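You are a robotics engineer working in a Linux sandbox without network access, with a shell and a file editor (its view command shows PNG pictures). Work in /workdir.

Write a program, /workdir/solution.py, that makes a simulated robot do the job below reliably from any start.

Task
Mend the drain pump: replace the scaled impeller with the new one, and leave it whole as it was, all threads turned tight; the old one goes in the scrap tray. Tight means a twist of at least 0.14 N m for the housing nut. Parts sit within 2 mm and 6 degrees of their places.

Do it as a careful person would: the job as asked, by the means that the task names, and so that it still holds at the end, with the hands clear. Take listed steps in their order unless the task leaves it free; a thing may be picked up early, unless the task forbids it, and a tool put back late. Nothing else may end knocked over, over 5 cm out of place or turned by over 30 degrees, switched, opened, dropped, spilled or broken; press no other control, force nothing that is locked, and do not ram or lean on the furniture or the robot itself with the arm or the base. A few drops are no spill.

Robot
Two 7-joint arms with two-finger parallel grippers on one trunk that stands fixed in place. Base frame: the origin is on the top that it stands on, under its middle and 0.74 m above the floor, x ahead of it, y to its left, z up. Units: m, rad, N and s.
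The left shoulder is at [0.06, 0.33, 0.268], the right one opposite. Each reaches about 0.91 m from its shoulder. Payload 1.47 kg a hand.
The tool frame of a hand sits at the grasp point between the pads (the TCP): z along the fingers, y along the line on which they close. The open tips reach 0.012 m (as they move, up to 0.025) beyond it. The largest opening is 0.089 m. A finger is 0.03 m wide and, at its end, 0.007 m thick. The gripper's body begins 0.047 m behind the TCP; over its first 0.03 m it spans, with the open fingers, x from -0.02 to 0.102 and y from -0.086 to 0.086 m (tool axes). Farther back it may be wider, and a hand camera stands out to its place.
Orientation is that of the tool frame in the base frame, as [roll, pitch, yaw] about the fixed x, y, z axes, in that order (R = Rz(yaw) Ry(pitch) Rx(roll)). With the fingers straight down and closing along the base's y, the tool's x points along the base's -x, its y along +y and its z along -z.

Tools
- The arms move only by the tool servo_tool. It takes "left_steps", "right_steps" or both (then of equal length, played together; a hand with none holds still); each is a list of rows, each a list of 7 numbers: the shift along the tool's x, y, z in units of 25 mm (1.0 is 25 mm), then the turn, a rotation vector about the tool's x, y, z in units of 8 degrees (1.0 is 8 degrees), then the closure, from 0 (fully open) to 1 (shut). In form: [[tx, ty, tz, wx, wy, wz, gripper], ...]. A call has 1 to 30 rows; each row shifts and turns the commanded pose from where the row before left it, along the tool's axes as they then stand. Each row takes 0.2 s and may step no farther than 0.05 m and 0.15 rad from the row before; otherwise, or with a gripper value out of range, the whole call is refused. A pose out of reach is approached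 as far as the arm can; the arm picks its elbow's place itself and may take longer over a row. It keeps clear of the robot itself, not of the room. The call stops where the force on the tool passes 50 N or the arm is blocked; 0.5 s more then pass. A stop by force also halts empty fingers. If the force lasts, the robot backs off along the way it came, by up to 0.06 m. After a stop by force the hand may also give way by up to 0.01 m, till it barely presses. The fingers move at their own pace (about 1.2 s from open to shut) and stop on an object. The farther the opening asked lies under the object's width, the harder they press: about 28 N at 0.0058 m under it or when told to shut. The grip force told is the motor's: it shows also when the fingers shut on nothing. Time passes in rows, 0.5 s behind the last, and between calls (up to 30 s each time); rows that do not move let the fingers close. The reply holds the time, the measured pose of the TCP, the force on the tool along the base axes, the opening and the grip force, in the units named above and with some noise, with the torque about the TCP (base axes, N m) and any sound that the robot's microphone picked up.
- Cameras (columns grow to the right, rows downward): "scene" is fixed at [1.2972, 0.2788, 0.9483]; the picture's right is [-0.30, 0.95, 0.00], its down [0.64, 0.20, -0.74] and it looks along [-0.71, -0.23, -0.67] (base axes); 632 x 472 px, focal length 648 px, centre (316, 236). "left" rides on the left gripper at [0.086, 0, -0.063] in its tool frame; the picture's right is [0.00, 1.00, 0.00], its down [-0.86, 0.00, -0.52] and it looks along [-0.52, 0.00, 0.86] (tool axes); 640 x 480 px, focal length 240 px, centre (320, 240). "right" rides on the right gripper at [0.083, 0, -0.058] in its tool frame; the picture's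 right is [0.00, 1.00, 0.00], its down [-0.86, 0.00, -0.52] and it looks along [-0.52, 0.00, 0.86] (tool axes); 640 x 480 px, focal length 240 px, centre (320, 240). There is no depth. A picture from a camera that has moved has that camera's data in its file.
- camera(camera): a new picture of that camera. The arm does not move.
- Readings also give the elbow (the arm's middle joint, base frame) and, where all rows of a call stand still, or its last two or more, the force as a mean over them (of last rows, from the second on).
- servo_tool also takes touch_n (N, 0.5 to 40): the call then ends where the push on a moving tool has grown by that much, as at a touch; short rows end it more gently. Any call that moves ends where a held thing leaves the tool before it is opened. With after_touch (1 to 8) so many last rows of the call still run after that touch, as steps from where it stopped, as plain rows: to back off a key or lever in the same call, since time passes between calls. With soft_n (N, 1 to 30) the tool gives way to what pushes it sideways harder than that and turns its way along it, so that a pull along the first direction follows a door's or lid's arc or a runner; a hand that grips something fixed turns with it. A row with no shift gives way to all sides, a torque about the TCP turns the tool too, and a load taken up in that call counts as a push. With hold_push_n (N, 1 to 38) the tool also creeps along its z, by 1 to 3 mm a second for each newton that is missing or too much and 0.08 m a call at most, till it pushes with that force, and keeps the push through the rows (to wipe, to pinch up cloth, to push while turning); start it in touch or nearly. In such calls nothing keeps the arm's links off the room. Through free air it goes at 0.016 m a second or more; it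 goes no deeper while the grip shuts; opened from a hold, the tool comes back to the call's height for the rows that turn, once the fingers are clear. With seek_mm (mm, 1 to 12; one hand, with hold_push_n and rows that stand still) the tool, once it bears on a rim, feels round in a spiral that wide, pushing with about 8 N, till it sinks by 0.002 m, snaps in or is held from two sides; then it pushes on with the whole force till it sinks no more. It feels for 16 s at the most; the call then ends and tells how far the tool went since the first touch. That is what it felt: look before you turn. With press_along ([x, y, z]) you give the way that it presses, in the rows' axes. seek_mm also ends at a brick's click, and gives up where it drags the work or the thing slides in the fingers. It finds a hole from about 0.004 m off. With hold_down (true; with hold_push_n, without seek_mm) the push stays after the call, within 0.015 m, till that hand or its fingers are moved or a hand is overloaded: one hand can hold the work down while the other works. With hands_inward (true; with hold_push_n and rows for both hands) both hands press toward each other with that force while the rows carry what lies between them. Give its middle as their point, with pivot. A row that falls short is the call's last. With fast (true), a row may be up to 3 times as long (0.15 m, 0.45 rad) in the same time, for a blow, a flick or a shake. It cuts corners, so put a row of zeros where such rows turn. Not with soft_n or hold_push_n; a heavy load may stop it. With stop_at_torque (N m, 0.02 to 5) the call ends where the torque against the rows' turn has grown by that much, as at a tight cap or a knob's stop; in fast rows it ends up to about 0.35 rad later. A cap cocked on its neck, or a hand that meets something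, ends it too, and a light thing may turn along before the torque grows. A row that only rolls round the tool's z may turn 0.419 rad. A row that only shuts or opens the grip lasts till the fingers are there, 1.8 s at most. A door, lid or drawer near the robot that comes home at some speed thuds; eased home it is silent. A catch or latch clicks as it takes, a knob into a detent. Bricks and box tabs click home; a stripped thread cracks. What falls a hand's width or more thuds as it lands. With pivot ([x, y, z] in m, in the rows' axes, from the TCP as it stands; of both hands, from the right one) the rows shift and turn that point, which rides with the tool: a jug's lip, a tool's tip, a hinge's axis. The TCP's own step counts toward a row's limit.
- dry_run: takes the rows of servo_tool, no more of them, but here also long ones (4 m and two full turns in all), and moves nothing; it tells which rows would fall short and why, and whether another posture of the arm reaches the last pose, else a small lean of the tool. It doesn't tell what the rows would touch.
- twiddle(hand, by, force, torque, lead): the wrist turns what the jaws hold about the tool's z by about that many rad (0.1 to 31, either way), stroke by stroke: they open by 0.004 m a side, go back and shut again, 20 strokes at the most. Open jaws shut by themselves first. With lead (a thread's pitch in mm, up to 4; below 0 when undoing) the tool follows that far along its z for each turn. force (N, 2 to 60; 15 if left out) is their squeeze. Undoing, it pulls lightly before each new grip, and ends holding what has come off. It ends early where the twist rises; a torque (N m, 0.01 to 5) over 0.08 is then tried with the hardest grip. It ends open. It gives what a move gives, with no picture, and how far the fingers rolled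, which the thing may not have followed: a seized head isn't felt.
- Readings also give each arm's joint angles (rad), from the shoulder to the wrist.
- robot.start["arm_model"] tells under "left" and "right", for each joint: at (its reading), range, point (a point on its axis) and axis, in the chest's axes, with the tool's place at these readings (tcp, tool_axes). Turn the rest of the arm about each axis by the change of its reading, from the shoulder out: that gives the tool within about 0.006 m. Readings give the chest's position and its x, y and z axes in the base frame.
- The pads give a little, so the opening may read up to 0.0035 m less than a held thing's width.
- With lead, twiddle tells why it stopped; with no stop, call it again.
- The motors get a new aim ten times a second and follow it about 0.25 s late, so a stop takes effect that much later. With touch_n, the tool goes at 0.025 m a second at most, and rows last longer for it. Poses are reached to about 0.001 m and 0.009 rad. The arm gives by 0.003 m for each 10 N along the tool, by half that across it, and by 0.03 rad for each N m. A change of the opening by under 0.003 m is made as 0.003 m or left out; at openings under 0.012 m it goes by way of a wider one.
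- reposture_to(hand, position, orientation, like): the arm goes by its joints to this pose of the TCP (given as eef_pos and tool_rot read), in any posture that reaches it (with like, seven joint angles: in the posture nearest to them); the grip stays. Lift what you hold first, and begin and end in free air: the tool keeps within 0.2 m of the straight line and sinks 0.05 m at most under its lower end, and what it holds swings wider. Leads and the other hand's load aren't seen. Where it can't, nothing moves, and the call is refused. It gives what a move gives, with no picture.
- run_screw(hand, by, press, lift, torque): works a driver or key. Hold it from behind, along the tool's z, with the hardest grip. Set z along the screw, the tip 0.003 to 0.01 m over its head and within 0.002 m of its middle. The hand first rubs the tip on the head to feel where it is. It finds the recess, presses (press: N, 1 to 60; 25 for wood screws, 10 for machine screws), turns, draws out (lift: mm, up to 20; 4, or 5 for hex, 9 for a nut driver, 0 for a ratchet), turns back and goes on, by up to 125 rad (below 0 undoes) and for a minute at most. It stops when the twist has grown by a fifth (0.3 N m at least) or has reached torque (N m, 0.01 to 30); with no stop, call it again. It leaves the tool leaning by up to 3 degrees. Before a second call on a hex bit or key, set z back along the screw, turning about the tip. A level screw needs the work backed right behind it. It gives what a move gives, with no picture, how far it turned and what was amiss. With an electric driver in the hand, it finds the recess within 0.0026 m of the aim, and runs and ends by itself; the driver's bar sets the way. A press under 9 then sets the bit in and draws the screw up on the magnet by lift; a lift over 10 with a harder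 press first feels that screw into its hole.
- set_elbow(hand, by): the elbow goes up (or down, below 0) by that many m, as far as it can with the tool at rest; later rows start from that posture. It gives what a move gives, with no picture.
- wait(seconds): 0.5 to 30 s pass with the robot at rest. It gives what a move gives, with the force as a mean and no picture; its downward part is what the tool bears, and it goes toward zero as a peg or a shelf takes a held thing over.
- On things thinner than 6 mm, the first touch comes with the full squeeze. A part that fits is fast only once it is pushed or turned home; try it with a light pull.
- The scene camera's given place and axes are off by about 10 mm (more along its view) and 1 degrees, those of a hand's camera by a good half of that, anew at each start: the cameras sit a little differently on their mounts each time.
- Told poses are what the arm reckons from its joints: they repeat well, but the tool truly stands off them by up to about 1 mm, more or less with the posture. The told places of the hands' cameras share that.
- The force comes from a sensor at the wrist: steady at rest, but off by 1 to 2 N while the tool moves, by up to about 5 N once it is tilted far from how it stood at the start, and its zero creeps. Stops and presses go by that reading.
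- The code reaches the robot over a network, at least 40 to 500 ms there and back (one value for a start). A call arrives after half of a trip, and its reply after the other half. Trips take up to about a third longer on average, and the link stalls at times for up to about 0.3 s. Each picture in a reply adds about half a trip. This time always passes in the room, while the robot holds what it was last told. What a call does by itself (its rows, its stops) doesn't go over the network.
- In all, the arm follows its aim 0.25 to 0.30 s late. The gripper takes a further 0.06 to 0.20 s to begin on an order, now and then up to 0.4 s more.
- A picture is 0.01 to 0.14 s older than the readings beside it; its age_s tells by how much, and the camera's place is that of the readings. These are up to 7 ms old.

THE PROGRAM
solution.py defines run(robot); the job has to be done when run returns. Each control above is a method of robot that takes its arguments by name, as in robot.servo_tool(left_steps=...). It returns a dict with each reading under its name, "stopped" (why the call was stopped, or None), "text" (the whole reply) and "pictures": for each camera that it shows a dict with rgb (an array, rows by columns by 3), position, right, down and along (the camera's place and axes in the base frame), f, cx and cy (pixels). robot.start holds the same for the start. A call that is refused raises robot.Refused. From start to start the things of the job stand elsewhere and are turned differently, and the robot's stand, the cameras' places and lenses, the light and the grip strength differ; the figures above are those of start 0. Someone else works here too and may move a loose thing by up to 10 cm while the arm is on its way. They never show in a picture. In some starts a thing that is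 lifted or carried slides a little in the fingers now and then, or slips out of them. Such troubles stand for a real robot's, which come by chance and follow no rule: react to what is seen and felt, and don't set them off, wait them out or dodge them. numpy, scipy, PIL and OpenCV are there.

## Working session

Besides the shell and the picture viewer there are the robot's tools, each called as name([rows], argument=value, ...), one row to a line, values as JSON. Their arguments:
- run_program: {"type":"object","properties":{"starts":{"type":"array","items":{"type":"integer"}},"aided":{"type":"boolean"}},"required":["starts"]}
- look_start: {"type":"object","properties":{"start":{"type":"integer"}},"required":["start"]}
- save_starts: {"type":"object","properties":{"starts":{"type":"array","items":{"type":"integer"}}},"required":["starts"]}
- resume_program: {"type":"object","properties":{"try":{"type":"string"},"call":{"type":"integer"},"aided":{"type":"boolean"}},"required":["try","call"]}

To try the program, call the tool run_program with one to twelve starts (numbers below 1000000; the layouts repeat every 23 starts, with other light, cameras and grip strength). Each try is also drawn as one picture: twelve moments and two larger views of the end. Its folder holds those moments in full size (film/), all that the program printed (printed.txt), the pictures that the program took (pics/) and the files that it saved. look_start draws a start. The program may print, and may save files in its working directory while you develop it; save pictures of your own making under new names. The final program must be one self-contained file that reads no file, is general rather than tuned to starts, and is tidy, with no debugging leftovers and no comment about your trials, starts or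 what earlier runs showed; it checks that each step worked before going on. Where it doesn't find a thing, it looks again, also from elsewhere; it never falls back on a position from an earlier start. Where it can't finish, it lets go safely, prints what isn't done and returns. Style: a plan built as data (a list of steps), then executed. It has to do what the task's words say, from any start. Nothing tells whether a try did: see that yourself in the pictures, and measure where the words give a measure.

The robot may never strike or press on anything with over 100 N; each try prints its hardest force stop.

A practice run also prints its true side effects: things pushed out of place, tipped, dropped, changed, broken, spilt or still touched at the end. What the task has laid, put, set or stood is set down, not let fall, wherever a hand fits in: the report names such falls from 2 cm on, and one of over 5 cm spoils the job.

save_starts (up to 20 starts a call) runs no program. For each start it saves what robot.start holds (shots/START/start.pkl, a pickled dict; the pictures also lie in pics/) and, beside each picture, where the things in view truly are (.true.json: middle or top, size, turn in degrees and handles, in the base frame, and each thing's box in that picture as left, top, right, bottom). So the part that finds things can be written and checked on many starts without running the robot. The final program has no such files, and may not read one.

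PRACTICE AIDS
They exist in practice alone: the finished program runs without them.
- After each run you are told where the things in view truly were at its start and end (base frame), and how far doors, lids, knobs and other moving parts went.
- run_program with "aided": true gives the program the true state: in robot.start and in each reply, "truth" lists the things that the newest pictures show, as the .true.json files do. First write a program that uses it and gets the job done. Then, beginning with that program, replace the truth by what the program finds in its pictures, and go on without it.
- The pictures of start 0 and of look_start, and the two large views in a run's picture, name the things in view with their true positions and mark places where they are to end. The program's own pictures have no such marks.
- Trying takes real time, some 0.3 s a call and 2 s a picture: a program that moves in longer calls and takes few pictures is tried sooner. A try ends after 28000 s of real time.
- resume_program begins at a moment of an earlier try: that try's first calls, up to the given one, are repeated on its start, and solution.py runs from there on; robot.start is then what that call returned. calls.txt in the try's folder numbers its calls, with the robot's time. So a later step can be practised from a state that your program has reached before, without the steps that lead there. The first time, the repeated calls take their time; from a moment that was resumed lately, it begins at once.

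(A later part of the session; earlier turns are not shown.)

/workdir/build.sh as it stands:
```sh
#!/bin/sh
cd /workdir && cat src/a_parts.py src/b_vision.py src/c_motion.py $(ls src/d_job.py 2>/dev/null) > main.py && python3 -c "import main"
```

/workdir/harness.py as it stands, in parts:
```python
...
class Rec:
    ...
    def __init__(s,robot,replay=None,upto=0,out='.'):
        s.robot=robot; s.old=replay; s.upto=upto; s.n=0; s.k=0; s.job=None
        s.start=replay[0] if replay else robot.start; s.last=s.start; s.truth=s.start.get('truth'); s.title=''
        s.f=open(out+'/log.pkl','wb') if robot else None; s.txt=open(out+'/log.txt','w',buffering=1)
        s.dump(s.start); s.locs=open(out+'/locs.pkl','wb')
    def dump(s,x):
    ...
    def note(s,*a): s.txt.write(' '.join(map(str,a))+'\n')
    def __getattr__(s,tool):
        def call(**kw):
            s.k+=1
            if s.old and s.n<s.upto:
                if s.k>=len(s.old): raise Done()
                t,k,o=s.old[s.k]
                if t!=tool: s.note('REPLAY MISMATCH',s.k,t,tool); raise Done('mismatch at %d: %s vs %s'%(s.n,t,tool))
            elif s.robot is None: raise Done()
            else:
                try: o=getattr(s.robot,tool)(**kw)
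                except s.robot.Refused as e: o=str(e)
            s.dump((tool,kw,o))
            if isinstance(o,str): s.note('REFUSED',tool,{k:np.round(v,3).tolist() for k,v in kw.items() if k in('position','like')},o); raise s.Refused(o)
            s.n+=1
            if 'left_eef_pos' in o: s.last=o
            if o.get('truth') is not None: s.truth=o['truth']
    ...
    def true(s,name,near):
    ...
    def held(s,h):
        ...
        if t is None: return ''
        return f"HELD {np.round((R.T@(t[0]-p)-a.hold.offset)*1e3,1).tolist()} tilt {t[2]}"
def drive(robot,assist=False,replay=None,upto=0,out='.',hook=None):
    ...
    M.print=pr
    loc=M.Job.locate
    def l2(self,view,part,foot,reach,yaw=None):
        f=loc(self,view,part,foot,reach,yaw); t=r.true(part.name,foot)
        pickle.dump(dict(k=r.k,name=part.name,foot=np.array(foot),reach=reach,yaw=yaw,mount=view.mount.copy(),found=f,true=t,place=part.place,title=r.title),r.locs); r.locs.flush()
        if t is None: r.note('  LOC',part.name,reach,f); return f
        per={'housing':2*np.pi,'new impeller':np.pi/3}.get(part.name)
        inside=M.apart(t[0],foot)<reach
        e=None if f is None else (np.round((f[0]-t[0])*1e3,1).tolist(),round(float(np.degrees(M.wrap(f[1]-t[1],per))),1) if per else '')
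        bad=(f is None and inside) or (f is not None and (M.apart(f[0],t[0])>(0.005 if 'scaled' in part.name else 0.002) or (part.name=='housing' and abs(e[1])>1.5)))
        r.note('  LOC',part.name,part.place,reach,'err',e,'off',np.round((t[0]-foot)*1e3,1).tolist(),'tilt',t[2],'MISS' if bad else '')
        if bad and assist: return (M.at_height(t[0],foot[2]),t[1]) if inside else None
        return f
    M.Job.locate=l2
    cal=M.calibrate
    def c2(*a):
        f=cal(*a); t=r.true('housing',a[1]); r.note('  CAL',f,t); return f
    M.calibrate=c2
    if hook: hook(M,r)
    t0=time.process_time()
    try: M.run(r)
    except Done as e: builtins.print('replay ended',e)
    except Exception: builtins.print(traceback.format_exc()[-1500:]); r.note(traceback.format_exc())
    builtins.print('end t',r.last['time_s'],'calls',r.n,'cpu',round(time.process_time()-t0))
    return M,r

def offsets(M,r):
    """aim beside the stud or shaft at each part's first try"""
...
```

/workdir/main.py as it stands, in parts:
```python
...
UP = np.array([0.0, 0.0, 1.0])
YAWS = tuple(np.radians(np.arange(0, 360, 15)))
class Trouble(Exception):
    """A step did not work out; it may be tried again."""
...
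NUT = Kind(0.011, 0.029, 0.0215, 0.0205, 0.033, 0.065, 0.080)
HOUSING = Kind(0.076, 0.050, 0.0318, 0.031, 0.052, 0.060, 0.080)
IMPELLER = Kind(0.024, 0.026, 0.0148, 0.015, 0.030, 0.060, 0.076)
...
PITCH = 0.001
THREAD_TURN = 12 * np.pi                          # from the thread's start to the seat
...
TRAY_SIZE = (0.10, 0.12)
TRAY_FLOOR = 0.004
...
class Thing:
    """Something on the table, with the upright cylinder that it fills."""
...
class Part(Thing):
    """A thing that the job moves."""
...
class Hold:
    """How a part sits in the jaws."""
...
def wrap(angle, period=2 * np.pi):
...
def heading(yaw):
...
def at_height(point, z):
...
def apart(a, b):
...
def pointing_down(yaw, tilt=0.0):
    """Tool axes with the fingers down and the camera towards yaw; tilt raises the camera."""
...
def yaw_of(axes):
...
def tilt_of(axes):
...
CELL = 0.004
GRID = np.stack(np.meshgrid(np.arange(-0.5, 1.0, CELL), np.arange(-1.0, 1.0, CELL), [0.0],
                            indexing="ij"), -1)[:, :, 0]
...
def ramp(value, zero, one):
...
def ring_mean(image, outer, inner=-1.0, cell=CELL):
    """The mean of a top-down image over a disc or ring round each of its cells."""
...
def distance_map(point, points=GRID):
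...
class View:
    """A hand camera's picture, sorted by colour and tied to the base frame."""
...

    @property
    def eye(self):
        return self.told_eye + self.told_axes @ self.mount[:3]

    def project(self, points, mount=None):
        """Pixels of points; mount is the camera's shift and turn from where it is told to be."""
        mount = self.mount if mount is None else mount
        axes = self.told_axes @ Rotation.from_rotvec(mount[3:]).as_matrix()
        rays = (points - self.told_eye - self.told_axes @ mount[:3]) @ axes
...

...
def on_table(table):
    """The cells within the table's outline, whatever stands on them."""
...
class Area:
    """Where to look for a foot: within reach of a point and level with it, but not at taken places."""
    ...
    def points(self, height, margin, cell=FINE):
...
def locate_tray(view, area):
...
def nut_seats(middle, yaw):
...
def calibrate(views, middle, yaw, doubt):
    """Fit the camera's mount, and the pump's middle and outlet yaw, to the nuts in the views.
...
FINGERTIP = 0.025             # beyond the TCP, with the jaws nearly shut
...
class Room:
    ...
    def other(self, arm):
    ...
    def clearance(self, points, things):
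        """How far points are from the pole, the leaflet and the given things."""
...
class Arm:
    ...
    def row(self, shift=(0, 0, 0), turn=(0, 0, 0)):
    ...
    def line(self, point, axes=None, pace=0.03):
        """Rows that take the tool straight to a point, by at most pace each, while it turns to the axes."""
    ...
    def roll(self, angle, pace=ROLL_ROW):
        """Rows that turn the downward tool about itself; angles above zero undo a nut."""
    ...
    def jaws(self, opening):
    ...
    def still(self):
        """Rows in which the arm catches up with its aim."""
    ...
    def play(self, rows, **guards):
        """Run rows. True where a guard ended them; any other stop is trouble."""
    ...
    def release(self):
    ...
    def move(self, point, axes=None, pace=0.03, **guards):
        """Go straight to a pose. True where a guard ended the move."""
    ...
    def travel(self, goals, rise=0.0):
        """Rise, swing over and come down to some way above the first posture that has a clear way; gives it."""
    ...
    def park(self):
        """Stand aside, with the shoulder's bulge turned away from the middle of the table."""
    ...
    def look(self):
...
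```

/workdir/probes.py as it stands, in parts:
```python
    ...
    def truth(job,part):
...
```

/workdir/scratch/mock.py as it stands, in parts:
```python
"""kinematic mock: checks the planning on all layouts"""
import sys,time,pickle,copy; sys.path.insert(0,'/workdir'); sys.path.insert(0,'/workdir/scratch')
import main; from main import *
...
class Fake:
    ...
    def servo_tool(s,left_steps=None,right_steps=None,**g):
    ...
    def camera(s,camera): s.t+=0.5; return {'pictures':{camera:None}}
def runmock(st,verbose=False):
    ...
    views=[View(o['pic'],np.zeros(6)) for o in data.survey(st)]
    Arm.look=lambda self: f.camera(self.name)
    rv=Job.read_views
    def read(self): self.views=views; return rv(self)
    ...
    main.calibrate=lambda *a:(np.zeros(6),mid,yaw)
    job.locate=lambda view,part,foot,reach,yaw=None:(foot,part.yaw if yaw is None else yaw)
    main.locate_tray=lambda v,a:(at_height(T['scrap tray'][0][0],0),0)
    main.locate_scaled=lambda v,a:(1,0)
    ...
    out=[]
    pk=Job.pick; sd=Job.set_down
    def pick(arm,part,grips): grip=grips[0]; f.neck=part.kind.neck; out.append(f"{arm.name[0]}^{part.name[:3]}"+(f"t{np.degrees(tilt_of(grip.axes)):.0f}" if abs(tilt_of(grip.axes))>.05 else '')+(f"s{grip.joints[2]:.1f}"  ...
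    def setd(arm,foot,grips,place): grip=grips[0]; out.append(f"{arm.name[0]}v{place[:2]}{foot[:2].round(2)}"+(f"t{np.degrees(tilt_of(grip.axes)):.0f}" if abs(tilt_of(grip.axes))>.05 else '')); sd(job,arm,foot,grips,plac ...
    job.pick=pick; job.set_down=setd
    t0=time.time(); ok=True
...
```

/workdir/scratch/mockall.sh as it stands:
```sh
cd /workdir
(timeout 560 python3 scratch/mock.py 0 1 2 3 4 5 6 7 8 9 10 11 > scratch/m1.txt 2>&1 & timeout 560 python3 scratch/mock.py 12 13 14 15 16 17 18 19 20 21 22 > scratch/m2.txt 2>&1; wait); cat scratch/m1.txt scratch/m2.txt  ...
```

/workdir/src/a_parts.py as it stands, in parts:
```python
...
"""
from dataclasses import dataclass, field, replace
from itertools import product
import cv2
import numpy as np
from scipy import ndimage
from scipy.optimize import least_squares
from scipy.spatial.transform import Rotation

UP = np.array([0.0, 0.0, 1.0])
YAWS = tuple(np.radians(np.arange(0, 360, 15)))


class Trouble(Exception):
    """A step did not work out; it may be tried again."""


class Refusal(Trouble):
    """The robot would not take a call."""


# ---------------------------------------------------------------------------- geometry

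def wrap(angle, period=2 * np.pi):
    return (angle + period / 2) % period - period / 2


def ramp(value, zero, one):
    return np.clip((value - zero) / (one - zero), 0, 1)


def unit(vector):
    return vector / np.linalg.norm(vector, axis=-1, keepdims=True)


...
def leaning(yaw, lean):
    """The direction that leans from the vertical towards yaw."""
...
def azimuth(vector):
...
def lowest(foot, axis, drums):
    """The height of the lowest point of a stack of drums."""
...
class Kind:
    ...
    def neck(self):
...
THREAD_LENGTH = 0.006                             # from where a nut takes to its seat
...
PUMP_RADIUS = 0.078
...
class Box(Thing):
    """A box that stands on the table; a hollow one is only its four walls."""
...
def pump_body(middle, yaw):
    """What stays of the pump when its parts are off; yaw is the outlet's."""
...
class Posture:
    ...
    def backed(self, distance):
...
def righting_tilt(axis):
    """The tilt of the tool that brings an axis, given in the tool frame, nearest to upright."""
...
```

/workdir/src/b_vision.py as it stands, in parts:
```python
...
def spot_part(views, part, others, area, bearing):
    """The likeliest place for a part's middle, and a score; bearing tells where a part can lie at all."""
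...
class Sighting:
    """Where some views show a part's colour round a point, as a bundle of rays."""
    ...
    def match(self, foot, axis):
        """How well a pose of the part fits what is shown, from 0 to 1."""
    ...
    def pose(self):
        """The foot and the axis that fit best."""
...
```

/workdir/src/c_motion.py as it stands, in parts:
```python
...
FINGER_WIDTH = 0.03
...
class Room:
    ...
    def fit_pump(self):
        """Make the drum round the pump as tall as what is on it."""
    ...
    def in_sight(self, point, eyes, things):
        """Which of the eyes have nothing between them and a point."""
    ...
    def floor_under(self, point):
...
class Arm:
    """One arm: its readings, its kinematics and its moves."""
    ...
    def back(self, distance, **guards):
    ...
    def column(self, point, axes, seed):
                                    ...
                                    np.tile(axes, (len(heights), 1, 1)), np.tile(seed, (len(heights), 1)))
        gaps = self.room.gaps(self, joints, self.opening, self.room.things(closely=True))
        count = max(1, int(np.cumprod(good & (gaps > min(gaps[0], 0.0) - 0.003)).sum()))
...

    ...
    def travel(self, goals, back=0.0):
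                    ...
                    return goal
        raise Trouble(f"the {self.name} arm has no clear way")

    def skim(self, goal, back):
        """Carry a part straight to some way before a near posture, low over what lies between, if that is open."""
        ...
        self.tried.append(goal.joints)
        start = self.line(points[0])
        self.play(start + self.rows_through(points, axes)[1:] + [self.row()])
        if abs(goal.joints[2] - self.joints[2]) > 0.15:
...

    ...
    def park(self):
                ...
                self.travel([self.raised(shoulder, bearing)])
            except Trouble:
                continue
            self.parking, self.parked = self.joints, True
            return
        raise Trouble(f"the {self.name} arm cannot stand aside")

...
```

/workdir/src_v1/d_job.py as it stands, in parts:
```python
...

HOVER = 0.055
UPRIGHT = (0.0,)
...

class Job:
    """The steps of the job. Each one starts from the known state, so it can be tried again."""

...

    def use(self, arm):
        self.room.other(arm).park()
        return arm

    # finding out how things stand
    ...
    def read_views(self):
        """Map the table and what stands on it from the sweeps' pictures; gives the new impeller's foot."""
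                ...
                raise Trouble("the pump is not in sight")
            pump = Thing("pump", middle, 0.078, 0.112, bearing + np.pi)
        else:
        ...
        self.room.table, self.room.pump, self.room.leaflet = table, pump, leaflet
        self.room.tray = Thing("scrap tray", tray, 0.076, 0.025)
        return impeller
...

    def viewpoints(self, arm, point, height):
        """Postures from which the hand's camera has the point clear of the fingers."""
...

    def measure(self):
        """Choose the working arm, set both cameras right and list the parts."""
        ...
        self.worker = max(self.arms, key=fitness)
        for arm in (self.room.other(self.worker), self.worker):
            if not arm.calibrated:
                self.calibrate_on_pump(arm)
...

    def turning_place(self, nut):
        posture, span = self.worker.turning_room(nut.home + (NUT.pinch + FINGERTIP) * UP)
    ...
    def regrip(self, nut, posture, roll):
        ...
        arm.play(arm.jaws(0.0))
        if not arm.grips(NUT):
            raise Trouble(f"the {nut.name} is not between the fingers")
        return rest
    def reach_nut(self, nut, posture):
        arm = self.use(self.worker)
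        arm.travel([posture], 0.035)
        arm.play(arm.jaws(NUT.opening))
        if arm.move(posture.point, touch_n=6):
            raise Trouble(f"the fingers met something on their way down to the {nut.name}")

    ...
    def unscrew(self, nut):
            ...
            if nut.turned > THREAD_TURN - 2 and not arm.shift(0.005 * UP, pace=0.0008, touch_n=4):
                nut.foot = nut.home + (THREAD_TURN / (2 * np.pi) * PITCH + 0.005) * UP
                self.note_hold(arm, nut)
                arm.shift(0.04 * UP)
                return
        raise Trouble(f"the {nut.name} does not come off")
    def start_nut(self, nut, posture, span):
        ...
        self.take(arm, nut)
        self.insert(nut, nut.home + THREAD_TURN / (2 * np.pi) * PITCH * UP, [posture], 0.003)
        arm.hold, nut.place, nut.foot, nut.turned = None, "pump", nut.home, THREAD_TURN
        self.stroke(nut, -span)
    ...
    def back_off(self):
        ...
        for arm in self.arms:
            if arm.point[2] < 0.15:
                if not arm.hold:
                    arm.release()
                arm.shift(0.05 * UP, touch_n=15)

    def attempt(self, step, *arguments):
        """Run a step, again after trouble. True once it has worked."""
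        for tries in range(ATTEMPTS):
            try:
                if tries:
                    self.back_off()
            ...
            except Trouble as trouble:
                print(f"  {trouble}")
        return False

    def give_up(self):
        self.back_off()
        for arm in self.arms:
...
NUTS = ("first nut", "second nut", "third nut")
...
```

```bash
cd /workdir; python3 - <<'E'
s=open('/workdir/src/d_job.py').read()
def rep(a,b):
    global s
    assert s.count(a)>=1,a
    s=s.replace(a,b)
def between(a,b,new):
    global s
    i=s.index(a); j=s.index(b,i); s=s[:i]+new+s[j:]
between("HOVER = 0.055","class Job",'''HOVER = 0.055                 # of an empty hand over a part
LOW = 0.02                    # of a held part over the table
OVER_GUIDE = 0.013            # of a held part over the studs or the shaft
UPRIGHT = (0.0,)
ANY_TILT = tuple(np.radians([0, -10, 10, -20, 20]))
CROSS_TILTS = tuple(np.radians([-33, -25, -15, -4, 0, 4, 15, 30, 46, 54, 62, 68]))
SWEEPS = ((-1.5, -0.7, 0.1, 0.75, 1.3), (-1.1, -0.3, 0.45, 1.05, 1.45))
ATTEMPTS = 8


def neck_poses(kind, foot, axis, yaws, tilts):
    """Poses of the tool, with their costs, in which the fingers are round the neck of a part."""
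    align = Rotation.from_rotvec(np.arccos(axis[2]) * heading(azimuth(axis) + np.pi / 2)).as_matrix()
    poses = []
    for tilt, yaw in product(tilts, yaws):
        axes, slant = align @ pointing_down(yaw, tilt), abs(np.sin(tilt))
        poses.append((foot + (kind.pinch + FINGER_WIDTH / 2 * slant) * axis - FINGERTIP * axes[:, 2], axes, 4 * slant))
    return poses


def cross_poses(part, yaws):
    """Poses in which the fingers' lower corners are round the topmost drum of a toppled part.

    Those cost least from which tilting the tool brings the part nearest to upright.
    """
    radius, level = max(((radius, (bottom + top) / 2) for radius, bottom, top in part.drums),
                        key=lambda drum: drum[1] * part.axis[2])
    handle = part.foot + level * part.axis
    depth = min(handle[2] - lowest(part.foot, part.axis, part.drums) - 0.0025, 1.2 * radius)
    poses = []
    for tilt, yaw in product(CROSS_TILTS, yaws):
        axes, inset = pointing_down(yaw, tilt), depth / (np.cos(tilt) + abs(np.sin(tilt)))
        tips = handle + axes @ (np.sign(tilt) * (FINGER_WIDTH / 2 - inset), 0.0, inset)
        righting = righting_tilt(part.axis @ axes)
        lean = np.arccos(np.clip(pointing_down(0.0, righting)[2] @ (part.axis @ axes), -1, 1))
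        poses.append((tips - FINGERTIP * axes[:, 2], axes, 6 * lean + 0.5 * (abs(tilt) + abs(righting))))
    return poses


''')
rep('''    def use(self, arm):
        self.room.other(arm).park()
        return arm
''','''    @property
    def hands(self):
        return self.worker, self.room.other(self.worker)

    def use(self, arm):
        self.room.other(arm).park()
        return arm
''')
rep('Thing("pump", middle, 0.078, 0.112, bearing + np.pi)','Thing("pump", middle, ((PUMP_RADIUS, 0.0, 0.112),), bearing + np.pi)')
rep('self.room.tray = Thing("scrap tray", tray, 0.076, 0.025)','self.room.tray = Box("scrap tray", tray, size=TRAY_SIZE, hollow=True)')
between("    def viewpoints(","    def measure(",'''    def look_at(self, point, height, arms, earlier=(), but=()):
        """A view of a point from above, from another side than the earlier ones; None where no arm gets there."""
        poses, eyes = [], []
        for rise, yaw, slant in product((0.0, 0.04, 0.08), YAWS, (0.0, 0.055)):
            tool = at_height(point, height + rise) + (slant - 0.045) * heading(yaw)
            likeness = ramp(min([np.pi] + [abs(wrap(yaw - view.yaw)) for view in earlier]), 2.0, 0.0)
            poses.append((tool, pointing_down(yaw), 30 * (rise + slant) + 5 * likeness))
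            eyes.append(tool + 0.085 * heading(yaw) + 0.06 * UP)
        seen = self.room.in_sight(point, np.array(eyes), self.room.things(but, closely=True))
        poses = [(tool, axes, cost + 8 * (not clear)) for (tool, axes, cost), clear in zip(poses, seen)]
        for arm in arms:
            postures = arm.postures(poses, arm.opening, self.room.things(), backs=(), least=0.015)
            if postures:
                self.use(arm).travel(postures)
                return arm.look()
        return None

    def calibrate_on_pump(self, arm):
        pump, views = self.room.pump, []
        for height in (0.2, 0.165, 0.165, 0.19, 0.17, 0.18):
            view = self.look_at(pump.foot + 0.12 * UP, height, [arm], views)
            views += [view] if view else []
            fit = len(views) >= 4 and calibrate(views, pump.foot, pump.yaw, 0.02)
            if fit:
                arm.mount[:], pump.foot, pump.yaw = fit
                arm.calibrated = True
                return
        raise Trouble(f"the {arm.name} hand has no good view of the nuts")

''')
between("        for arm in (self.room.other(self.worker), self.worker):\n","    def turning_place",'''        for arm in self.hands[::-1]:
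            if not arm.calibrated:
                self.calibrate_on_pump(arm)
        self.list_parts(self.read_views())
        self.find_tray()

    def list_parts(self, new_impeller):
        pump = self.room.pump

        def add(name, kind, colour, locator, place, yaw=0.0):
            home = at_height(place, kind.seat)
            self.parts[name] = Part(name, home, kind.drums, yaw, UP, colour, kind, locator, home, yaw)
            return self.parts[name]

        for name, seat in zip(NUTS, nut_seats(pump.foot, pump.yaw)):
            add(name, NUT, View.golden, locate_nut, seat)
        add("scaled impeller", IMPELLER, View.mottled, locate_scaled, pump.foot)
        new = add("new impeller", IMPELLER, View.plain, locate_impeller, pump.foot, pump.yaw + np.pi / 6)
        new.foot, new.place = new_impeller, "table"
        housing = add("housing", HOUSING, View.plain, locate_housing, pump.foot, pump.yaw)
        housing.grip_yaws = [yaw for yaw in np.radians([0, 120, -120])
                             if self.grips(self.worker, housing, yaws=[housing.yaw + yaw])]
        self.room.parts, self.room.pump_body = list(self.parts.values()), pump_body(pump.foot, pump.yaw)
        for part, takers in ((housing, [self.worker]), (new, self.arms)):
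            spot = self.free_spot(part, takers)
            if spot is not None:
                self.kept_free[part.kind] = Thing("spot", spot, ((max(part.radius, 0.04), 0.0, 0.0),))

    def lookouts(self, point):
        """Points to look at: the given one from two sides, and then ever farther ones all over the table."""
        spots = GRID[::36, ::36][self.room.table[::36, ::36] > 0]
        return [at_height(point, 0.0)] * 2 + list(spots[np.argsort(distance_map(point, spots))])

    def find_tray(self):
        tray, views = self.room.tray, []
        for point in self.lookouts(tray.foot):
            view = self.look_at(point + 0.03 * UP, 0.2, self.hands, views[-1:])
            found = view and locate_tray(view, Area(point, 0.15))
            views += [view] if view else []
            if found:
                tray.foot, tray.yaw = found
                return
        raise Trouble("the scrap tray cannot be found")

    def locate(self, view, part, reach, yaw=None):
        """Measure exactly where an upright part stands. True if it is within reach of where it was."""
        twins = [each.foot for each in self.room.things([part]) if each.colour is part.colour]
        found = part.locator(view, Area(part.foot, reach, twins, yaw))
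        if found:
            part.foot, part.yaw = found
        return bool(found)

    def sighting(self, views, part, near):
        return Sighting(views, part, near, self.room.things([part], closely=True) + [arm.base for arm in self.arms])

    def spot(self, views, part, area):
        """The likeliest place for a part's middle on the table or on the pump, or None."""
        table, pump = on_table(self.room.table > 1.5).astype(np.float32), self.room.pump.foot

        def bearing(points):
            cells = np.moveaxis(points[..., :2] - GRID[0, 0, :2], -1, 0) / CELL
            low = ndimage.map_coordinates(table, cells, order=0) * (points[..., 2] < 0.03)
            open_air = self.room.clearance(points, [arm.base for arm in self.arms]) > 0
            return np.maximum(low, distance_map(pump, points) < 0.06 + part.radius) * open_air

        others = self.room.things([part], closely=True) + [arm.base for arm in self.arms]
        middle, score = spot_part(views, part, others, area, bearing)
        return middle if score > 0.3 else None

    def inspect(self, part, guess):
        """Look at a place from three sides. True if the part is there; its pose is then noted."""
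        views = []
        for _ in range(3):
            view = self.look_at(guess, 0.11 + guess[2], self.hands, views)
            views += [view] if view else []
            guess = self.spot(views, part, Area(at_height(guess, 0.0), 0.05)) if views else None
            if guess is None:
                return False
        sighting = self.sighting(views, part, guess)
        foot, axis = sighting.pose()
        if sighting.match(foot, axis) < 0.6:
            return False
        part.foot, part.axis, part.place = foot, axis, "fallen"
        floor = self.room.floor_under(part.middle)
        if lowest(foot, axis, part.drums) < floor + 0.006:
            self.settle(part, floor, views[-1])
        return True

    def settle(self, part, floor, view):
        """Bring the pose of a part that touches the floor under it in line with how it can lie there."""
        middle, rest = part.middle, min(np.radians(part.kind.rests), key=lambda rest: abs(rest - part.lean))
        clear = self.room.clearance(middle, self.room.things([part], closely=True)) > part.radius + 0.006
        if abs(rest - part.lean) < 0.27 and (rest > 1 or (clear and rest == 0)):
            part.axis = leaning(azimuth(part.axis), rest)
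        part.foot = middle - part.kind.height / 2 * part.axis
        part.foot[2] += floor - lowest(part.foot, part.axis, part.drums)
        if part.lean == 0 and floor == 0 and self.locate(view, part, 0.006):
            part.place = "table"

    def search(self, part):
        """Find a part that is not where it should be, wherever it lies and however."""
        part.place, views, checked = "lost", [], []
        for point in self.lookouts(part.foot):
            view = self.look_at(point + 0.01 * UP, 0.2, self.hands, views[-1:])
            guess = self.spot([view], part, Area(point, 0.25, checked)) if view else None
            views += [view] if view else []
            if guess is not None:
                if self.inspect(part, guess):
                    return
                checked.append(guess)
        raise Trouble(f"the {part.name} cannot be found")

    # picking up and setting down

    def grips(self, arm, part, foot=None, yaws=None, tilts=UPRIGHT):
        """The postures, best first, in which an arm's fingers are round an upright part's neck."""
        foot = part.foot if foot is None else foot
        yaws = part.yaw + np.array(part.grip_yaws) if yaws is None else yaws
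        things = self.room.things(but=[part, self.room.pump if foot[2] > 0.03 else None])
        return arm.postures(neck_poses(part.kind, foot, UP, yaws, tilts), part.kind.opening, things)

    def grasp(self, arm, part, grip, widths):
        """From before a part, go in round it and shut the jaws on it."""
        touched = arm.move(grip.point, touch_n=6)
        if touched and np.linalg.norm(grip.point - arm.point) > 0.003:
            raise Trouble(f"the fingers met something on their way to the {part.name}")
        arm.play(arm.jaws(0.0))
        if not widths[0] - 0.003 < arm.width < widths[1] + 0.003:
            raise Trouble(f"the {part.name} is not between the fingers")

    def note_hold(self, arm, part):
        """Note how a gripped part sits in the jaws, which centre it between them."""
        middle, axis = (part.middle - arm.point) @ arm.axes * (1, 0, 1), part.axis @ arm.axes
        arm.hold = Hold(part, middle - part.kind.height / 2 * axis, axis, part.yaw - yaw_of(arm.axes),
                        arm.width, exact=part.place != "fallen")
        part.place = "hand"
        self.room.fit_pump()

    def lift(self, arm, part):
        """Take the gripped part off what bears it."""
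        place, foot = part.place, part.foot[2]
        self.note_hold(arm, part)
        if arm.back(part.kind.guide + OVER_GUIDE - foot if place == "pump" else LOW if place == "table" else 0.035, touch_n=20):
            part.place = place if place == "pump" else "lost"
            arm.release()
            raise Trouble(f"the {part.name} is stuck")

    def pick(self, arm, part, grips):
        """Pick an upright part off the pump or, after a last look, off the table."""
        self.use(arm).play(arm.jaws(part.kind.opening))
        grip, place = arm.travel(grips, HOVER), part.place
        if place == "table":
            part.place = "lost"
            if not self.locate(arm.look(), part, 0.015, part.yaw):
                raise Trouble(f"the {part.name} is not where it was")
            grip.point = neck_poses(part.kind, part.foot, UP, [yaw_of(grip.axes)], [tilt_of(grip.axes)])[0][0]
            arm.move(grip.backed(HOVER))
        self.grasp(arm, part, grip, [part.kind.neck] * 2)
        part.place = place
        self.lift(arm, part)

    def rescue_grips(self, part):
        """An arm, an opening and postures for taking up a part as it has fallen; None if there are none."""
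        kind, along = part.kind, azimuth(part.axis) + np.array([0.0, np.pi])
        if part.lean < 0.8 or kind is HOUSING:
            ways = [(kind.opening, neck_poses(kind, part.foot, part.axis, YAWS, ANY_TILT))]
        else:
            ways = [(2 * kind.radius + 0.012, cross_poses(part, YAWS if part.lean > 2.9 else along)),
                    (2 * kind.height - 0.012, cross_poses(part, along + np.pi / 2))]
        things = self.room.things([part], closely=True)
        for least, (opening, poses), arm in product((0.002, -0.003), ways, self.hands):
            grips = arm.postures(poses, opening, things, (0.025, HOVER), least)
            if grips:
                return arm, opening, grips
        return None

    def rescue(self, part):
        """Take up a fallen part and set it on a free spot, as near to upright as one grip allows."""
        way = self.rescue_grips(part)
        if way is None:
            neighbours = [each for each in self.room.parts if each.place == "table"
                          and apart(each.foot, part.foot) < each.radius + part.radius + 0.05]
            if not neighbours:
                raise Trouble(f"the {part.name} cannot be reached where it lies")
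            self.take(self.worker, min(neighbours, key=lambda each: apart(each.foot, part.foot)))
            self.lay_down(self.worker)
            return
        arm, opening, grips = way
        self.use(arm).play(arm.jaws(opening))
        self.grasp(arm, part, arm.travel(grips, HOVER), (0.013, opening - 0.006))
        self.lift(arm, part)
        self.lay_down(arm, self.worker)

    def recover(self, part):
        """Get a part that has gone astray to stand on the table again."""
        for _ in range(5):
            if part.place in ("lost", "fallen"):
                self.search(part)
            if part.place != "fallen":
                return
            self.rescue(part)
        raise Trouble(f"the {part.name} does not stand up")

    def take(self, arm, part):
        """Get a part upright into an arm's jaws, by way of a free spot where it cannot be had so."""
        for holder in self.arms:
            hold = holder.hold
            if hold and not (holder is arm and hold.part is part and hold.exact and abs(hold.axis[0]) < 0.05):
                self.lay_down(holder, arm)
        self.recover(part)
        if part.place != "hand" and not self.grips(arm, part):
            options = [(each, self.grips(each, part, tilts=ANY_TILT)) for each in (arm, self.room.other(arm))]
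            options = [(each, grips) for each, grips in options if grips]
            if options:
                helper, grips = min(options, key=lambda option: round(abs(tilt_of(option[1][0].axes)), 2))
                self.pick(helper, part, grips)
                self.lay_down(helper, arm)
            elif part.place == "table":
                part.place = "fallen"
                self.rescue(part)
                self.recover(part)
        if part.place != "hand":
            grips = self.grips(arm, part)
            if not grips:
                raise Trouble(f"the {part.name} is out of reach")
            self.pick(arm, part, grips)

    def free_spot(self, part, takers):
        """A bare, open spot near a part's home where all the takers have room to grip it, or None."""
        room, outline = max(part.radius + 0.006, 0.045), on_table(self.room.table > 1.5)
        free = (ring_mean((self.room.table > 1.5) | ~outline, room) > 0.99) & (ring_mean(outline, 0.055) > 0.99)
        kept = [spot for kind, spot in self.kept_free.items() if kind is not part.kind]
        for thing in self.room.things() + kept:
            free &= distance_map(thing.foot) > thing.radius + room
        spots = GRID[::4, ::4][free[::4, ::4]]
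        headroom = self.room.clearance(spots + 0.15 * UP, [arm.base for arm in self.arms])
        inland = ndimage.distance_transform_edt(outline)[::4, ::4][free[::4, ::4]] * CELL
        cost = distance_map(part.home, spots) + 0.3 * ramp(headroom, 0.2, 0.06)
        cost += 0.15 * ramp(inland, 0.18, 0.05) + 0.3 * ramp(spots[:, 0], 0.1, -0.05)
        for spot in spots[np.argsort(cost)]:
            if all(0.2 < apart(spot, arm.base.foot) < 0.66 and abs(arm.bearing(spot)) < 2.0 for arm in takers):
                choices = ({round(yaw_of(grip.axes), 2) for grip in self.grips(arm, part, spot, YAWS[::2])}
                           for arm in takers)
                if all(len(yaws) >= 5 for yaws in choices):
                    return spot
        return None

    def placings(self, arm, spot, yaws, tilt=None):
        """The postures, best first, in which the held part comes to rest on a spot, as upright as can be."""
        hold, poses = arm.hold, []
        for yaw in yaws:
            axes = pointing_down(yaw, righting_tilt(hold.axis) if tilt is None else tilt)
            foot, axis = axes @ hold.foot, axes @ hold.axis
            bottom = min(lowest(foot, axis, hold.part.drums), FINGERTIP * axes[2, 2] - FINGER_WIDTH / 2 * abs(axes[2, 0]))
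            poses.append((spot - at_height(foot, bottom), axes, 0.0))
        things = self.room.things(but=[self.room.pump if spot[2] > 0.03 else None])
        return arm.postures(poses, hold.width + 0.012, things)

    def lay_down(self, arm, *takers):
        """Set what an arm holds on a free spot, from where it and the takers can pick it up."""
        part = arm.hold.part
        spot = self.free_spot(part, {arm, *takers})
        goals = spot is not None and (self.placings(arm, spot, YAWS) or self.placings(arm, spot, YAWS, 0.0))
        if not goals:
            raise Trouble(f"there is no free spot for the {part.name}")
        if self.lower(arm, self.carry(arm, goals, LOW)) > 0.011:
            self.room.strays.append(Thing("something", spot, ((0.03, 0.0, 0.03),)))
            raise Trouble(f"something is in the way under the {part.name}")
        self.let_go(arm, "table", 0.0)

    def carry(self, arm, goals, back):
        """Bring the held part to some way before one of the postures; gives that posture's point."""
        return (goals[0] if self.use(arm).skim(goals[0], back) else arm.travel(goals, back)).point

    def lower(self, arm, point, gently=0.012, beyond=0.007):
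        """Come down until the held part touches something; gives how far above the point that was."""
        rows = arm.line(point + gently * UP, pace=0.005)
        rows += [arm.row(shift=-0.0012 * UP @ arm.aim[1])] * round((gently + beyond) / 0.0012)
        arm.play(rows + arm.still(), touch_n=3.5)
        return arm.point[2] - point[2]

    def let_go(self, arm, place, level):
        """Open the jaws and back off; look whether the part has stayed as it was set."""
        hold, part = arm.hold, arm.hold.part
        part.foot, part.axis = at_height(arm.point + arm.axes @ hold.foot, level), UP
        part.yaw, part.place = yaw_of(arm.axes) + hold.yaw, place if hold.exact else "fallen"
        self.room.fit_pump()
        arm.release()
        arm.back(HOVER)
        if hold.exact and self.sighting([arm.look()], part, part.middle).match(part.foot, UP) < 0.4:
            part.place = "lost"
            raise Trouble(f"the {part.name} has not stayed where it was set")

    def insert(self, part, goals, depth, slack):
        """Lower the held part onto its stud, studs or shaft, feeling round for them if it bears on a tip."""
        arm = self.worker
        point = self.carry(arm, goals, depth + OVER_GUIDE)
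        self.lower(arm, point, depth + 0.005, 0.005)
        for turn in (0.0, 0.03, -0.06) if part.kind is HOUSING else (0.0,):
            if arm.point[2] > point[2] + slack:
                if turn:
                    arm.play(arm.roll(turn) + arm.still())
                arm.play(arm.still(), hold_push_n=8, seek_mm=4)
        if not -0.004 < arm.point[2] - point[2] < slack:
            arm.move(at_height(arm.point, max(point[2] + depth, arm.point[2]) + OVER_GUIDE))
            self.lay_down(arm)
            raise Trouble(f"the {part.name} did not go on")

    # the steps

    def lay_aside(self, part):
        if part.place != "table":
            self.take(self.worker, part)
            self.lay_down(self.worker)

    def tray_spot(self, arm, part):
        """A spot on the tray's floor where an arm can lay a part, and the tool's tilt for it; or None."""
        middle = at_height(self.room.tray.foot, TRAY_FLOOR)
        outward = unit((middle - arm.base.foot) * (1, 1, 0))
        for tilt, shift in product(ANY_TILT, (0.0, 0.01, -0.01)):
            if self.grips(arm, part, middle + shift * outward, YAWS, [tilt]):
                return middle + shift * outward, tilt
        return None

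    def scrap(self, part):
        tray = self.room.tray
        arm = next((arm for arm in self.hands if self.tray_spot(arm, part)), None)
        if arm is None:
            raise Trouble("the scrap tray is out of reach")
        self.take(arm, part)
        spot, tilt = self.tray_spot(arm, part) or (at_height(tray.foot, TRAY_FLOOR), 0.0)
        point = self.carry(arm, self.placings(arm, spot, YAWS, tilt), 0.08)
        found = locate_tray(arm.look(), Area(tray.foot, 0.12))
        if not found or apart(found[0], tray.foot) > 0.012:
            self.lay_down(arm)
            self.find_tray()
            raise Trouble("the scrap tray is not where it was")
        if self.lower(arm, point) > 0.011:
            raise Trouble(f"something is in the way under the {part.name}")
        self.let_go(arm, "tray", TRAY_FLOOR)

    def seat(self, part):
        """Lower the new impeller onto its shaft, or the housing onto its studs."""
        arm = self.worker
        self.take(arm, part)
        turns = np.arange(6) * np.pi / 3 if part.kind is IMPELLER else np.zeros(1)
        goals = self.placings(arm, part.home, part.home_yaw + turns - arm.hold.yaw)
        if not goals:
            self.lay_down(arm)
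            raise Trouble(f"the {part.name} cannot be seated as it is held")
        self.insert(part, goals, part.kind.guide - part.kind.seat, 0.002)
        self.let_go(arm, "pump", part.kind.seat)

''')
rep('''        if not arm.grips(NUT):
''','''        if abs(arm.width - NUT.neck) > 0.0035:
''')
rep('''        arm.travel([posture], 0.035)
        arm.play(arm.jaws(NUT.opening))
''','''        arm.play(arm.jaws(NUT.opening))
        arm.travel([posture], 0.035)
''')
rep('''                nut.foot = nut.home + (THREAD_TURN / (2 * np.pi) * PITCH + 0.005) * UP
                self.note_hold(arm, nut)
                arm.shift(0.04 * UP)
''','''                nut.foot = nut.home + (THREAD_LENGTH + 0.005) * UP
                self.lift(arm, nut)
''')
rep('''        self.insert(nut, nut.home + THREAD_TURN / (2 * np.pi) * PITCH * UP, [posture], 0.003)
''','''        start = nut.home + THREAD_LENGTH * UP
        goal = replace(posture, point=start - posture.axes @ arm.hold.foot)
        self.insert(nut, [goal], NUT.guide - start[2], 0.003)
''')
rep('''                arm.shift(0.05 * UP, touch_n=15)
''','''                arm.back(0.03 if arm.hold else HOVER, touch_n=15)
''')
rep('''        """Run a step, again after trouble. True once it has worked."""
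''','''        """Run a step, again after trouble. True once it has worked."""
        for arm in self.arms:
            arm.tried.clear()
''')
open('/workdir/src/d_job.py','w').write(s)
E
./build.sh; python3 -m pyflakes main.py 2>/dev/null; wc -l main.py
```

```text
1788 main.py
```

```bash
cd /workdir; python3 - <<'E'
def edit(path,*pairs):
    s=open(path).read()
    for a,b in pairs:
        assert a in s,a
        s=s.replace(a,b)
    open(path,'w').write(s)
edit('src/a_parts.py',('''    """The robot would not take a call."""
''','''    """The robot would not take a call."""


class NoWay(Trouble):
    """An arm has no clear way to where it should go."""


class DeadEnd(Exception):
    """The job cannot be finished."""
'''))
edit('src/c_motion.py',('raise Trouble(f"the {self.name} arm has no clear way")','raise NoWay(f"the {self.name} arm has no clear way")'),
 ('start = self.line(points[0])\n        self.play(start + self.rows_through','self.play(self.line(points[0], axes[0]) + self.rows_through'),
 ('''            except Trouble:
                continue
''','''            except NoWay:
                continue
'''),('raise Trouble(f"the {self.name} arm cannot stand aside")','raise NoWay(f"the {self.name} arm cannot stand aside")'))
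edit('src/d_job.py',('earlier=(), but=()):','earlier=()):'),('self.room.things(but, closely=True))','self.room.things(closely=True))'),
('''            if postures:
                self.use(arm).travel(postures)
                return arm.look()
        return None
''','''            with suppress(NoWay):
                if postures:
                    self.use(arm).travel(postures)
                    return arm.look()
        return None
'''),
('''        part.place, views, checked = "lost", [], []
        for point in self.lookouts(part.foot):
            view = self.look_at(point + 0.01 * UP, 0.2, self.hands, views[-1:])
            guess = self.spot([view], part, Area(point, 0.25, checked)) if view else None
            views += [view] if view else []
            if guess is not None:
                if self.inspect(part, guess):
                    return
                checked.append(guess)
        raise Trouble(f"the {part.name} cannot be found")
''','''        part.place, views, points = "lost", [], self.lookouts(part.foot)
        for count in (8, len(points)):
            checked = []
            for point in points[:count]:
                view = self.look_at(point + 0.01 * UP, 0.2, self.hands, views[-1:])
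                guess = self.spot([view], part, Area(point, 0.25, checked)) if view else None
                views += [view] if view else []
                if guess is not None:
                    if self.inspect(part, guess):
                        return
                    checked.append(guess)
        raise DeadEnd(f"the {part.name} cannot be found")
'''),
('raise Trouble("the scrap tray cannot be found")','raise DeadEnd("the scrap tray cannot be found")'),
('if arm.point[2] < 0.15:','if arm.point[2] < 0.2:'),
('''                print(f"  {trouble}")
''','''                print(f"  {trouble}")
            except DeadEnd as end:
                print(f"  {end}")
                break
'''))
edit('src/a_parts.py',('from dataclasses','from contextlib import suppress\nfrom dataclasses'))
s=open('harness.py').read()
a=s.index('    loc=M.Job.locate'); b=s.index('    cal=M.calibrate')
s=s[:a]+'''    loc=M.Job.locate
    def l2(self,view,part,reach,yaw=None):
        foot=part.foot.copy(); ok=loc(self,view,part,reach,yaw); f=(part.foot,part.yaw) if ok else None; t=r.true(part.name,foot)
        if t is None: r.note('  LOC',part.name,reach,f); return ok
        per={'housing':2*np.pi,'new impeller':np.pi/3}.get(part.name)
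        inside=M.apart(t[0],foot)<reach
        e=None if f is None else (np.round((f[0]-t[0])*1e3,1).tolist(),round(float(np.degrees(M.wrap(f[1]-t[1],per))),1) if per else '')
        bad=(f is None and inside) or (f is not None and (M.apart(f[0],t[0])>(0.005 if 'scaled' in part.name else 0.002) or (part.name=='housing' and abs(e[1])>1.5)))
        r.note('  LOC',part.name,part.place,reach,'err',e,'off',np.round((t[0]-foot)*1e3,1).tolist(),'tilt',t[2],'MISS' if bad else '')
        return ok
    M.Job.locate=l2
    mt=M.Sighting.match
    def m2(self,*a): v=mt(self,*a); r.note('  MATCH %.2f'%v,self.kind.radius,self.near); return v
    M.Sighting.match=m2
    ins=M.Job.inspect
    def n2(self,part,guess):
        ok=ins(self,part,guess); t=r.true(part.name,guess); mid=t and t[0]+part.kind.height/2*M.UP
        if ok: M.print('  ~found',part.name,part.place,'lean %.0f'%np.degrees(part.lean),'true',t and t[2],'at',((part.middle-self.room.pump.foot)*1e3).round().astype(int).tolist(),'err',t and ((part.middle-mid)*1e3).round(1).tolist())
        else: M.print('  ~not at',guess.round(3),'true',t and (mid,t[2]))
        return ok
    M.Job.inspect=n2
    sk=M.Arm.skim
    def s2(self,*a): v=sk(self,*a); r.note('  SKIM',v); return v
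    M.Arm.skim=s2
'''+s[b:]
s=s.replace("return f\"HELD {np.round((R.T@(t[0]-p)-a.hold.offset)*1e3,1).tolist()} tilt {t[2]}\"","h=a.hold.part.kind.height/2; return f\"HELD {np.round((R.T@(t[0]+[0,0,h]-p)-a.hold.foot-h*a.hold.axis)*1e3,1).tolist()} tilt {t[2]}\"")
s=s[:s.index('def offsets')]
s=s.replace("s.locs=open(out+'/locs.pkl','wb')","s.meddle=None").replace("try: o=getattr(s.robot,tool)(**kw)","try: o=s.meddle(tool,kw) if s.meddle else getattr(s.robot,tool)(**kw)")
open('harness.py','w').write(s)
open('probes.py','w').write('''import numpy as np
def slips(chance=0.4,most=6,only=''):
  def hook(M,r):
    rng=np.random.default_rng(); st=dict(hold=None,at=None,n=0,way=0.0)
    def meddle(tool,kw):
        call=getattr(r.robot,tool)
        if tool=='camera' or not r.job: return call(**kw)
        h=kw.get('hand') or ('left' if 'left_steps' in kw else 'right'); arm=r.job.arms[h=='right']
        if not arm.hold or 'hold_push_n' in kw: return call(**kw)
        if arm.hold is not st['hold']:
            go=rng.random()<chance*(1 if arm.hold.exact else 0.3) and st['n']<most and only in arm.hold.part.name
            st.update(hold=arm.hold,way=0.0,at=rng.uniform(0.02,0.24) if go else None)
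        if st['at'] is None or kw.get('touch_n')==3.5: return call(**kw)
        p0=arm.point
        if tool=='servo_tool':
            rows=kw[h+'_steps']; way=st['way']+np.cumsum(np.linalg.norm(np.array(rows)[:,:3],axis=1))*0.025; st['way']=way[-1]
            if way[-1]<st['at']: return call(**kw)
            kw={**kw,h+'_steps':rows[:int(np.argmax(way>=st['at']))+1]}; o=call(**kw)
        else:
            o=call(**kw); st['way']+=np.linalg.norm(np.array(o[h+'_eef_pos'])-p0)
            if st['way']<st['at']: return o
        st['n']+=1; st['at']=None
        r.robot.servo_tool(**{h+'_steps':[[0]*6+[float(1-(arm.hold.width+0.006)/M.WIDEST)]]+[[0]*6+[float(1-(arm.hold.width+0.006)/M.WIDEST)]]*2})
        o=dict(r.robot.servo_tool(**{h+'_steps':[[0]*6+[float(1-(arm.hold.width+0.006)/M.WIDEST)]]})); o['stopped']='the held thing left the tool'; r.n+=2
        arm.opening=arm.hold.width+0.006
        M.print('  ~DROP',arm.hold.part.name,((np.array(o[h+'_eef_pos'])+arm.axes@arm.hold.foot-r.job.room.pump.foot)*1e3).round().astype(int).tolist())
        return o
    r.meddle=meddle
  return hook
''')
edit('scratch/mock.py',("Arm.look=lambda self: f.camera(self.name)","Arm.look=lambda self: (f.camera(self.name),types.SimpleNamespace(yaw=yaw_of(self.axes)))[1]"),
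("import sys,time","import types,sys,time"),
("job.locate=lambda view,part,foot,reach,yaw=None:(foot,part.yaw if yaw is None else yaw)","job.locate=lambda *a:True; job.sighting=lambda *a:types.SimpleNamespace(match=lambda *a:1)"),
("(at_height(T['scrap tray'][0][0],0),0)","(at_height(T['scrap tray'][0][0],0),np.radians(T['scrap tray'][0][1]))"),
("pk=Job.pick; sd=Job.set_down","pk=Job.pick; sd=Job.let_go; sk=Job.carry"),
("    job.pick=pick; job.set_down=setd","""    def setd(arm,place,level): out.append(f"{arm.name[0]}v{place[:2]}{arm.point[:2].round(2) if place!='pump' else ''}"+(f"t{np.degrees(tilt_of(arm.axes)):.0f}" if abs(tilt_of(arm.axes))>.05 else '')); sd(job,arm,place,level)
    def carry(arm,goals,back):
        ok=job.use(arm).skim(goals[0],back); out.append('~' if ok else '/'); return (goals[0] if ok else arm.travel(goals,back)).point
    job.pick=pick; job.let_go=setd; job.carry=carry"""))
E
./build.sh; python3 scratch/mock.py 0 2>&1 | tail -22 | cut -c1-420; python3 -c "
import sys; sys.path.insert(0,'scratch'); import data; print(data.truth(0)['scrap tray'])"
```

```text
survey the table 0 0.0
measure the pump 58 1.3
unscrew the first nut 123 4.2
lay the first nut aside 216 4.6
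unscrew the second nut 227 4.9
lay the second nut aside 309 5.3
unscrew the third nut 326 6.0
lay the third nut aside 408 6.4
lift the housing off and lay it aside 426 6.8
put the scaled impeller in the scrap tray 449 7.2
set the new impeller on the shaft 471 7.6
set the housing on the studs 499 8.0
screw the first nut on tight 522 8.2
screw the second nut on tight 630 8.8
screw the third nut on tight 738 9.4
take the hands away 846 10.0
0 right [0.11, 0.32] spans [2.4, 2.4, 2.4] t 855 calls 326 cpu 10 leafgap 0.015 ~ rvta[ 0.35 -0.09] ~ rvta[ 0.51 -0.01] ~ rvta[ 0.43 -0.07] r^hou ~ rvta[ 0.24 -0.04] r^sca / rvtr[0.5  0.24]t-10 r^new ~ rvpu r^hou ~ rvpu r^fir ~ r^sec ~ r^thi ~
[((0.505, 0.244, 0.004), 84.0), ((0.505, 0.244, 0.013), 84.0)]
```

```bash
cd /workdir; sh scratch/mockall.sh 100 >/dev/null; cat scratch/m1.txt scratch/m2.txt | sed -E 's/\[ *(-?[0-9.]+) +(-?[0-9.]+) *\]//g; s/calls [0-9]+ //; s/leafgap/lg/' | cut -c1-230
```

```text
0 right [0.11, 0.32] spans [2.4, 2.4, 2.4] t 855 cpu 10 lg 0.015 ~ rvta ~ rvta ~ rvta r^hou ~ rvta r^sca / rvtrt-10 r^new ~ rvpu r^hou ~ rvpu r^fir ~ r^sec ~ r^thi ~
1 right [0.2, 0.32] spans [0.6, 1.8, 2.4] t 1103 cpu 11 lg 0.077 ~ rvta / rvta ~ rvta r^hou ~ rvta r^sca ~ rvta l^sca / lvtr r^new ~ rvpu r^hou ~ rvpu r^fir ~ r^sec / r^thi ~
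2 right [0.11, 0.32] spans [2.4, 2.4, 2.4] t 830 cpu 9 lg 0.024 ~ rvta ~ rvta ~ rvta r^hou ~ rvta r^sca ~ rvtr r^new ~ rvpu r^hou ~ rvpu r^fir ~ r^sec ~ r^thi ~
3 right [0.27, 0.28] spans [2.4, 0.4, 2.4] t 1244 cpu 14 lg 0.03 / rvta / rvta / rvta r^hou ~ rvta r^sca ~ rvta l^scas-1.0 / lvtrt-10 l^new / lvta r^new ~ rvpu r^hou ~ rvpu r^fir / r^sec / r^this-1.0 /
  there is no free spot for the third nut
  there is no free spot for the third nut
  there is no free spot for the third nut
  there is no free spot for the third nut
  there is no free spot for the third nut
  there is no free spot for the third nut
  there is no free spot for the third nut
  there is no free spot for the third nut
FAILED lay the third nut aside
4 left [0.29, 0.26] spans 0 t 437 cpu 8 lg 0.043 ~ lvta / lvta
5 right [0.21, 0.32] spans [2.4, 0.4, 2.4] t 1231 cpu 11 lg 0.02 / rvta ~ rvta / rvta r^hou ~ rvta r^sca ~ rvta l^scas-1.0 / lvtrt-10 l^newt-10 / lvtat-10 r^new ~ rvpu r^hou ~ rvpu r^firs-1.0 / r^sec ~ r^thi ~
6 right [0.22, 0.32] spans [2.4, 2.4, 2.4] t 890 cpu 9 lg 0.041 ~ rvta ~ rvta ~ rvta r^hou ~ rvta r^sca ~ rvtr l^new ~ lvta r^new ~ rvpu r^hou ~ rvpu r^fir ~ r^sec ~ r^thi ~
7 right [0.12, 0.32] spans [2.4, 2.4, 2.4] t 903 cpu 9 lg 0.013 ~ rvta ~ rvta ~ rvta r^hou ~ rvta l^sca ~ lvtr r^new ~ rvpu r^hou ~ rvpu r^fir ~ r^sec ~ r^thi ~
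8 right [0.32, 0.32] spans [2.4, 2.4, 1.3] t 959 cpu 9 lg 0.026 ~ rvta / rvta / rvta r^hou ~ rvta r^sca ~ rvtr l^newt-10s-1.0 / lvtat-10 r^new ~ rvpu r^hou ~ rvpu r^fir ~ r^sec / r^thi /
9 right [0.25, 0.32] spans [2.4, 2.4, 2.4] t 916 cpu 9 lg 0.096 / rvta / rvta ~ rvta r^hou ~ rvta l^sca / lvtrt-10 l^newt-10 / lvtat-10 r^new ~ rvpu r^hou ~ rvpu r^firs-1.0 / r^sec ~ r^thi ~
10 right [0.1, 0.32] spans [2.4, 2.4, 2.4] t 908 cpu 11 lg 0.019 ~ rvta ~ rvta ~ rvta r^hou ~ rvta l^sca / lvtr l^new / lvta r^new ~ rvpu r^hou ~ rvpu r^fir ~ r^sec ~ r^thi ~
11 right [0.22, 0.32] spans [2.4, 2.4, 2.4] t 918 cpu 10 lg 0.099 ~ rvta ~ rvta ~ rvta r^hou ~ rvta l^scas-1.0 / lvtr l^new ~ lvta r^new ~ rvpu r^hou ~ rvpu r^fir ~ r^sec ~ r^thi ~
12 left [0.31, 0.25] spans [2.4, 2.4, 2.4] t 821 cpu 9 lg 0.101 ~ lvta / lvta ~ lvta l^hou ~ lvta l^sca / lvtrt-10 l^new ~ lvpu l^hou ~ lvpu l^fir ~ l^secs-1.0 / l^thi ~
13 left [0.32, 0.32] spans [2.4, 0.5, 2.4] t 1100 cpu 11 lg 0.017 ~ lvta ~ lvta ~ lvta l^hou ~ lvta l^sca / lvtrt-20 l^new ~ lvpu l^hou ~ lvpu l^fir ~ l^sec ~ l^thi ~
14 left [0.31, 0.26] spans [2.4, 2.4, 2.4] t 822 cpu 10 lg 0.033 ~ lvta ~ lvta / lvta l^hou / lvta l^sca ~ lvtr l^new ~ lvpu l^hous-1.0 / lvpu l^fir ~ l^sec ~ l^this0.5 ~
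15 left [0.32, 0.32] spans [2.4, 0.5, 2.4] t 1188 cpu 12 lg 0.024 ~ lvta ~ lvta ~ lvta l^hou ~ lvta l^sca ~ lvta r^scas-1.0 / rvtrt-10 r^new / rvta l^new ~ lvpu l^hou ~ lvpu l^fir ~ l^sec ~ l^thi ~
16 left [0.31, 0.26] spans [2.4, 2.4, 2.4] t 891 cpu 10 lg 0.078 ~ lvta ~ lvta ~ lvta l^hou ~ lvta l^sca / lvtrt-10 r^newt-10 ~ rvtat-10 l^new ~ lvpu l^hou ~ lvpu l^fir ~ l^sec ~ l^thi ~
17 left [0.32, 0.24] spans [2.4, 2.4, 2.4] t 831 cpu 9 lg 0.024 ~ lvta ~ lvta / lvta l^hou ~ lvta l^sca / lvtrt-10 l^new ~ lvpu l^hou ~ lvpu l^fir ~ l^sec ~ l^thi /
18 left [0.32, 0.28] spans [2.4, 2.4, 2.4] t 879 cpu 9 lg 0.105 ~ lvta ~ lvta ~ lvta l^hou ~ lvta l^sca / lvtrt-10 r^newt-10s-1.0 / rvtat-10 l^new ~ lvpu l^hou ~ lvpu l^fir ~ l^sec ~ l^thi ~
19 left [0.32, 0.3] spans [2.4, 2.4, 2.4] t 842 cpu 9 lg 0.131 ~ lvta ~ lvta ~ lvta l^hou ~ lvta l^sca / lvtrt-20 l^new ~ lvpu l^hou ~ lvpu l^fir ~ l^sec ~ l^thi ~
20 right [0.25, 0.28] spans [2.4, 2.4, 2.4] t 827 cpu 8 lg 0.111 ~ rvta ~ rvta / rvta r^hou ~ rvta r^sca / rvtrt-10 r^news-1.0 / rvpu r^hou ~ rvpu r^fir ~ r^sec ~ r^this-1.0 /
21 left [0.32, 0.32] spans [2.4, 0.5, 2.4] t 1127 cpu 9 lg 0.013 ~ lvta ~ lvta ~ lvta l^hou ~ lvta l^sca / lvtrt-10 l^news-0.5 ~ lvpu l^hou ~ lvpu l^fir ~ l^sec ~ l^thi ~
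22 right [0.11, 0.32] spans [2.4, 2.4, 2.4] t 867 cpu 10 lg 0.008 ~ rvta ~ rvta ~ rvta r^hou ~ rvta l^sca / lvtr r^new ~ rvpu r^hou ~ rvpu r^fir ~ r^sec ~ r^thi ~
```

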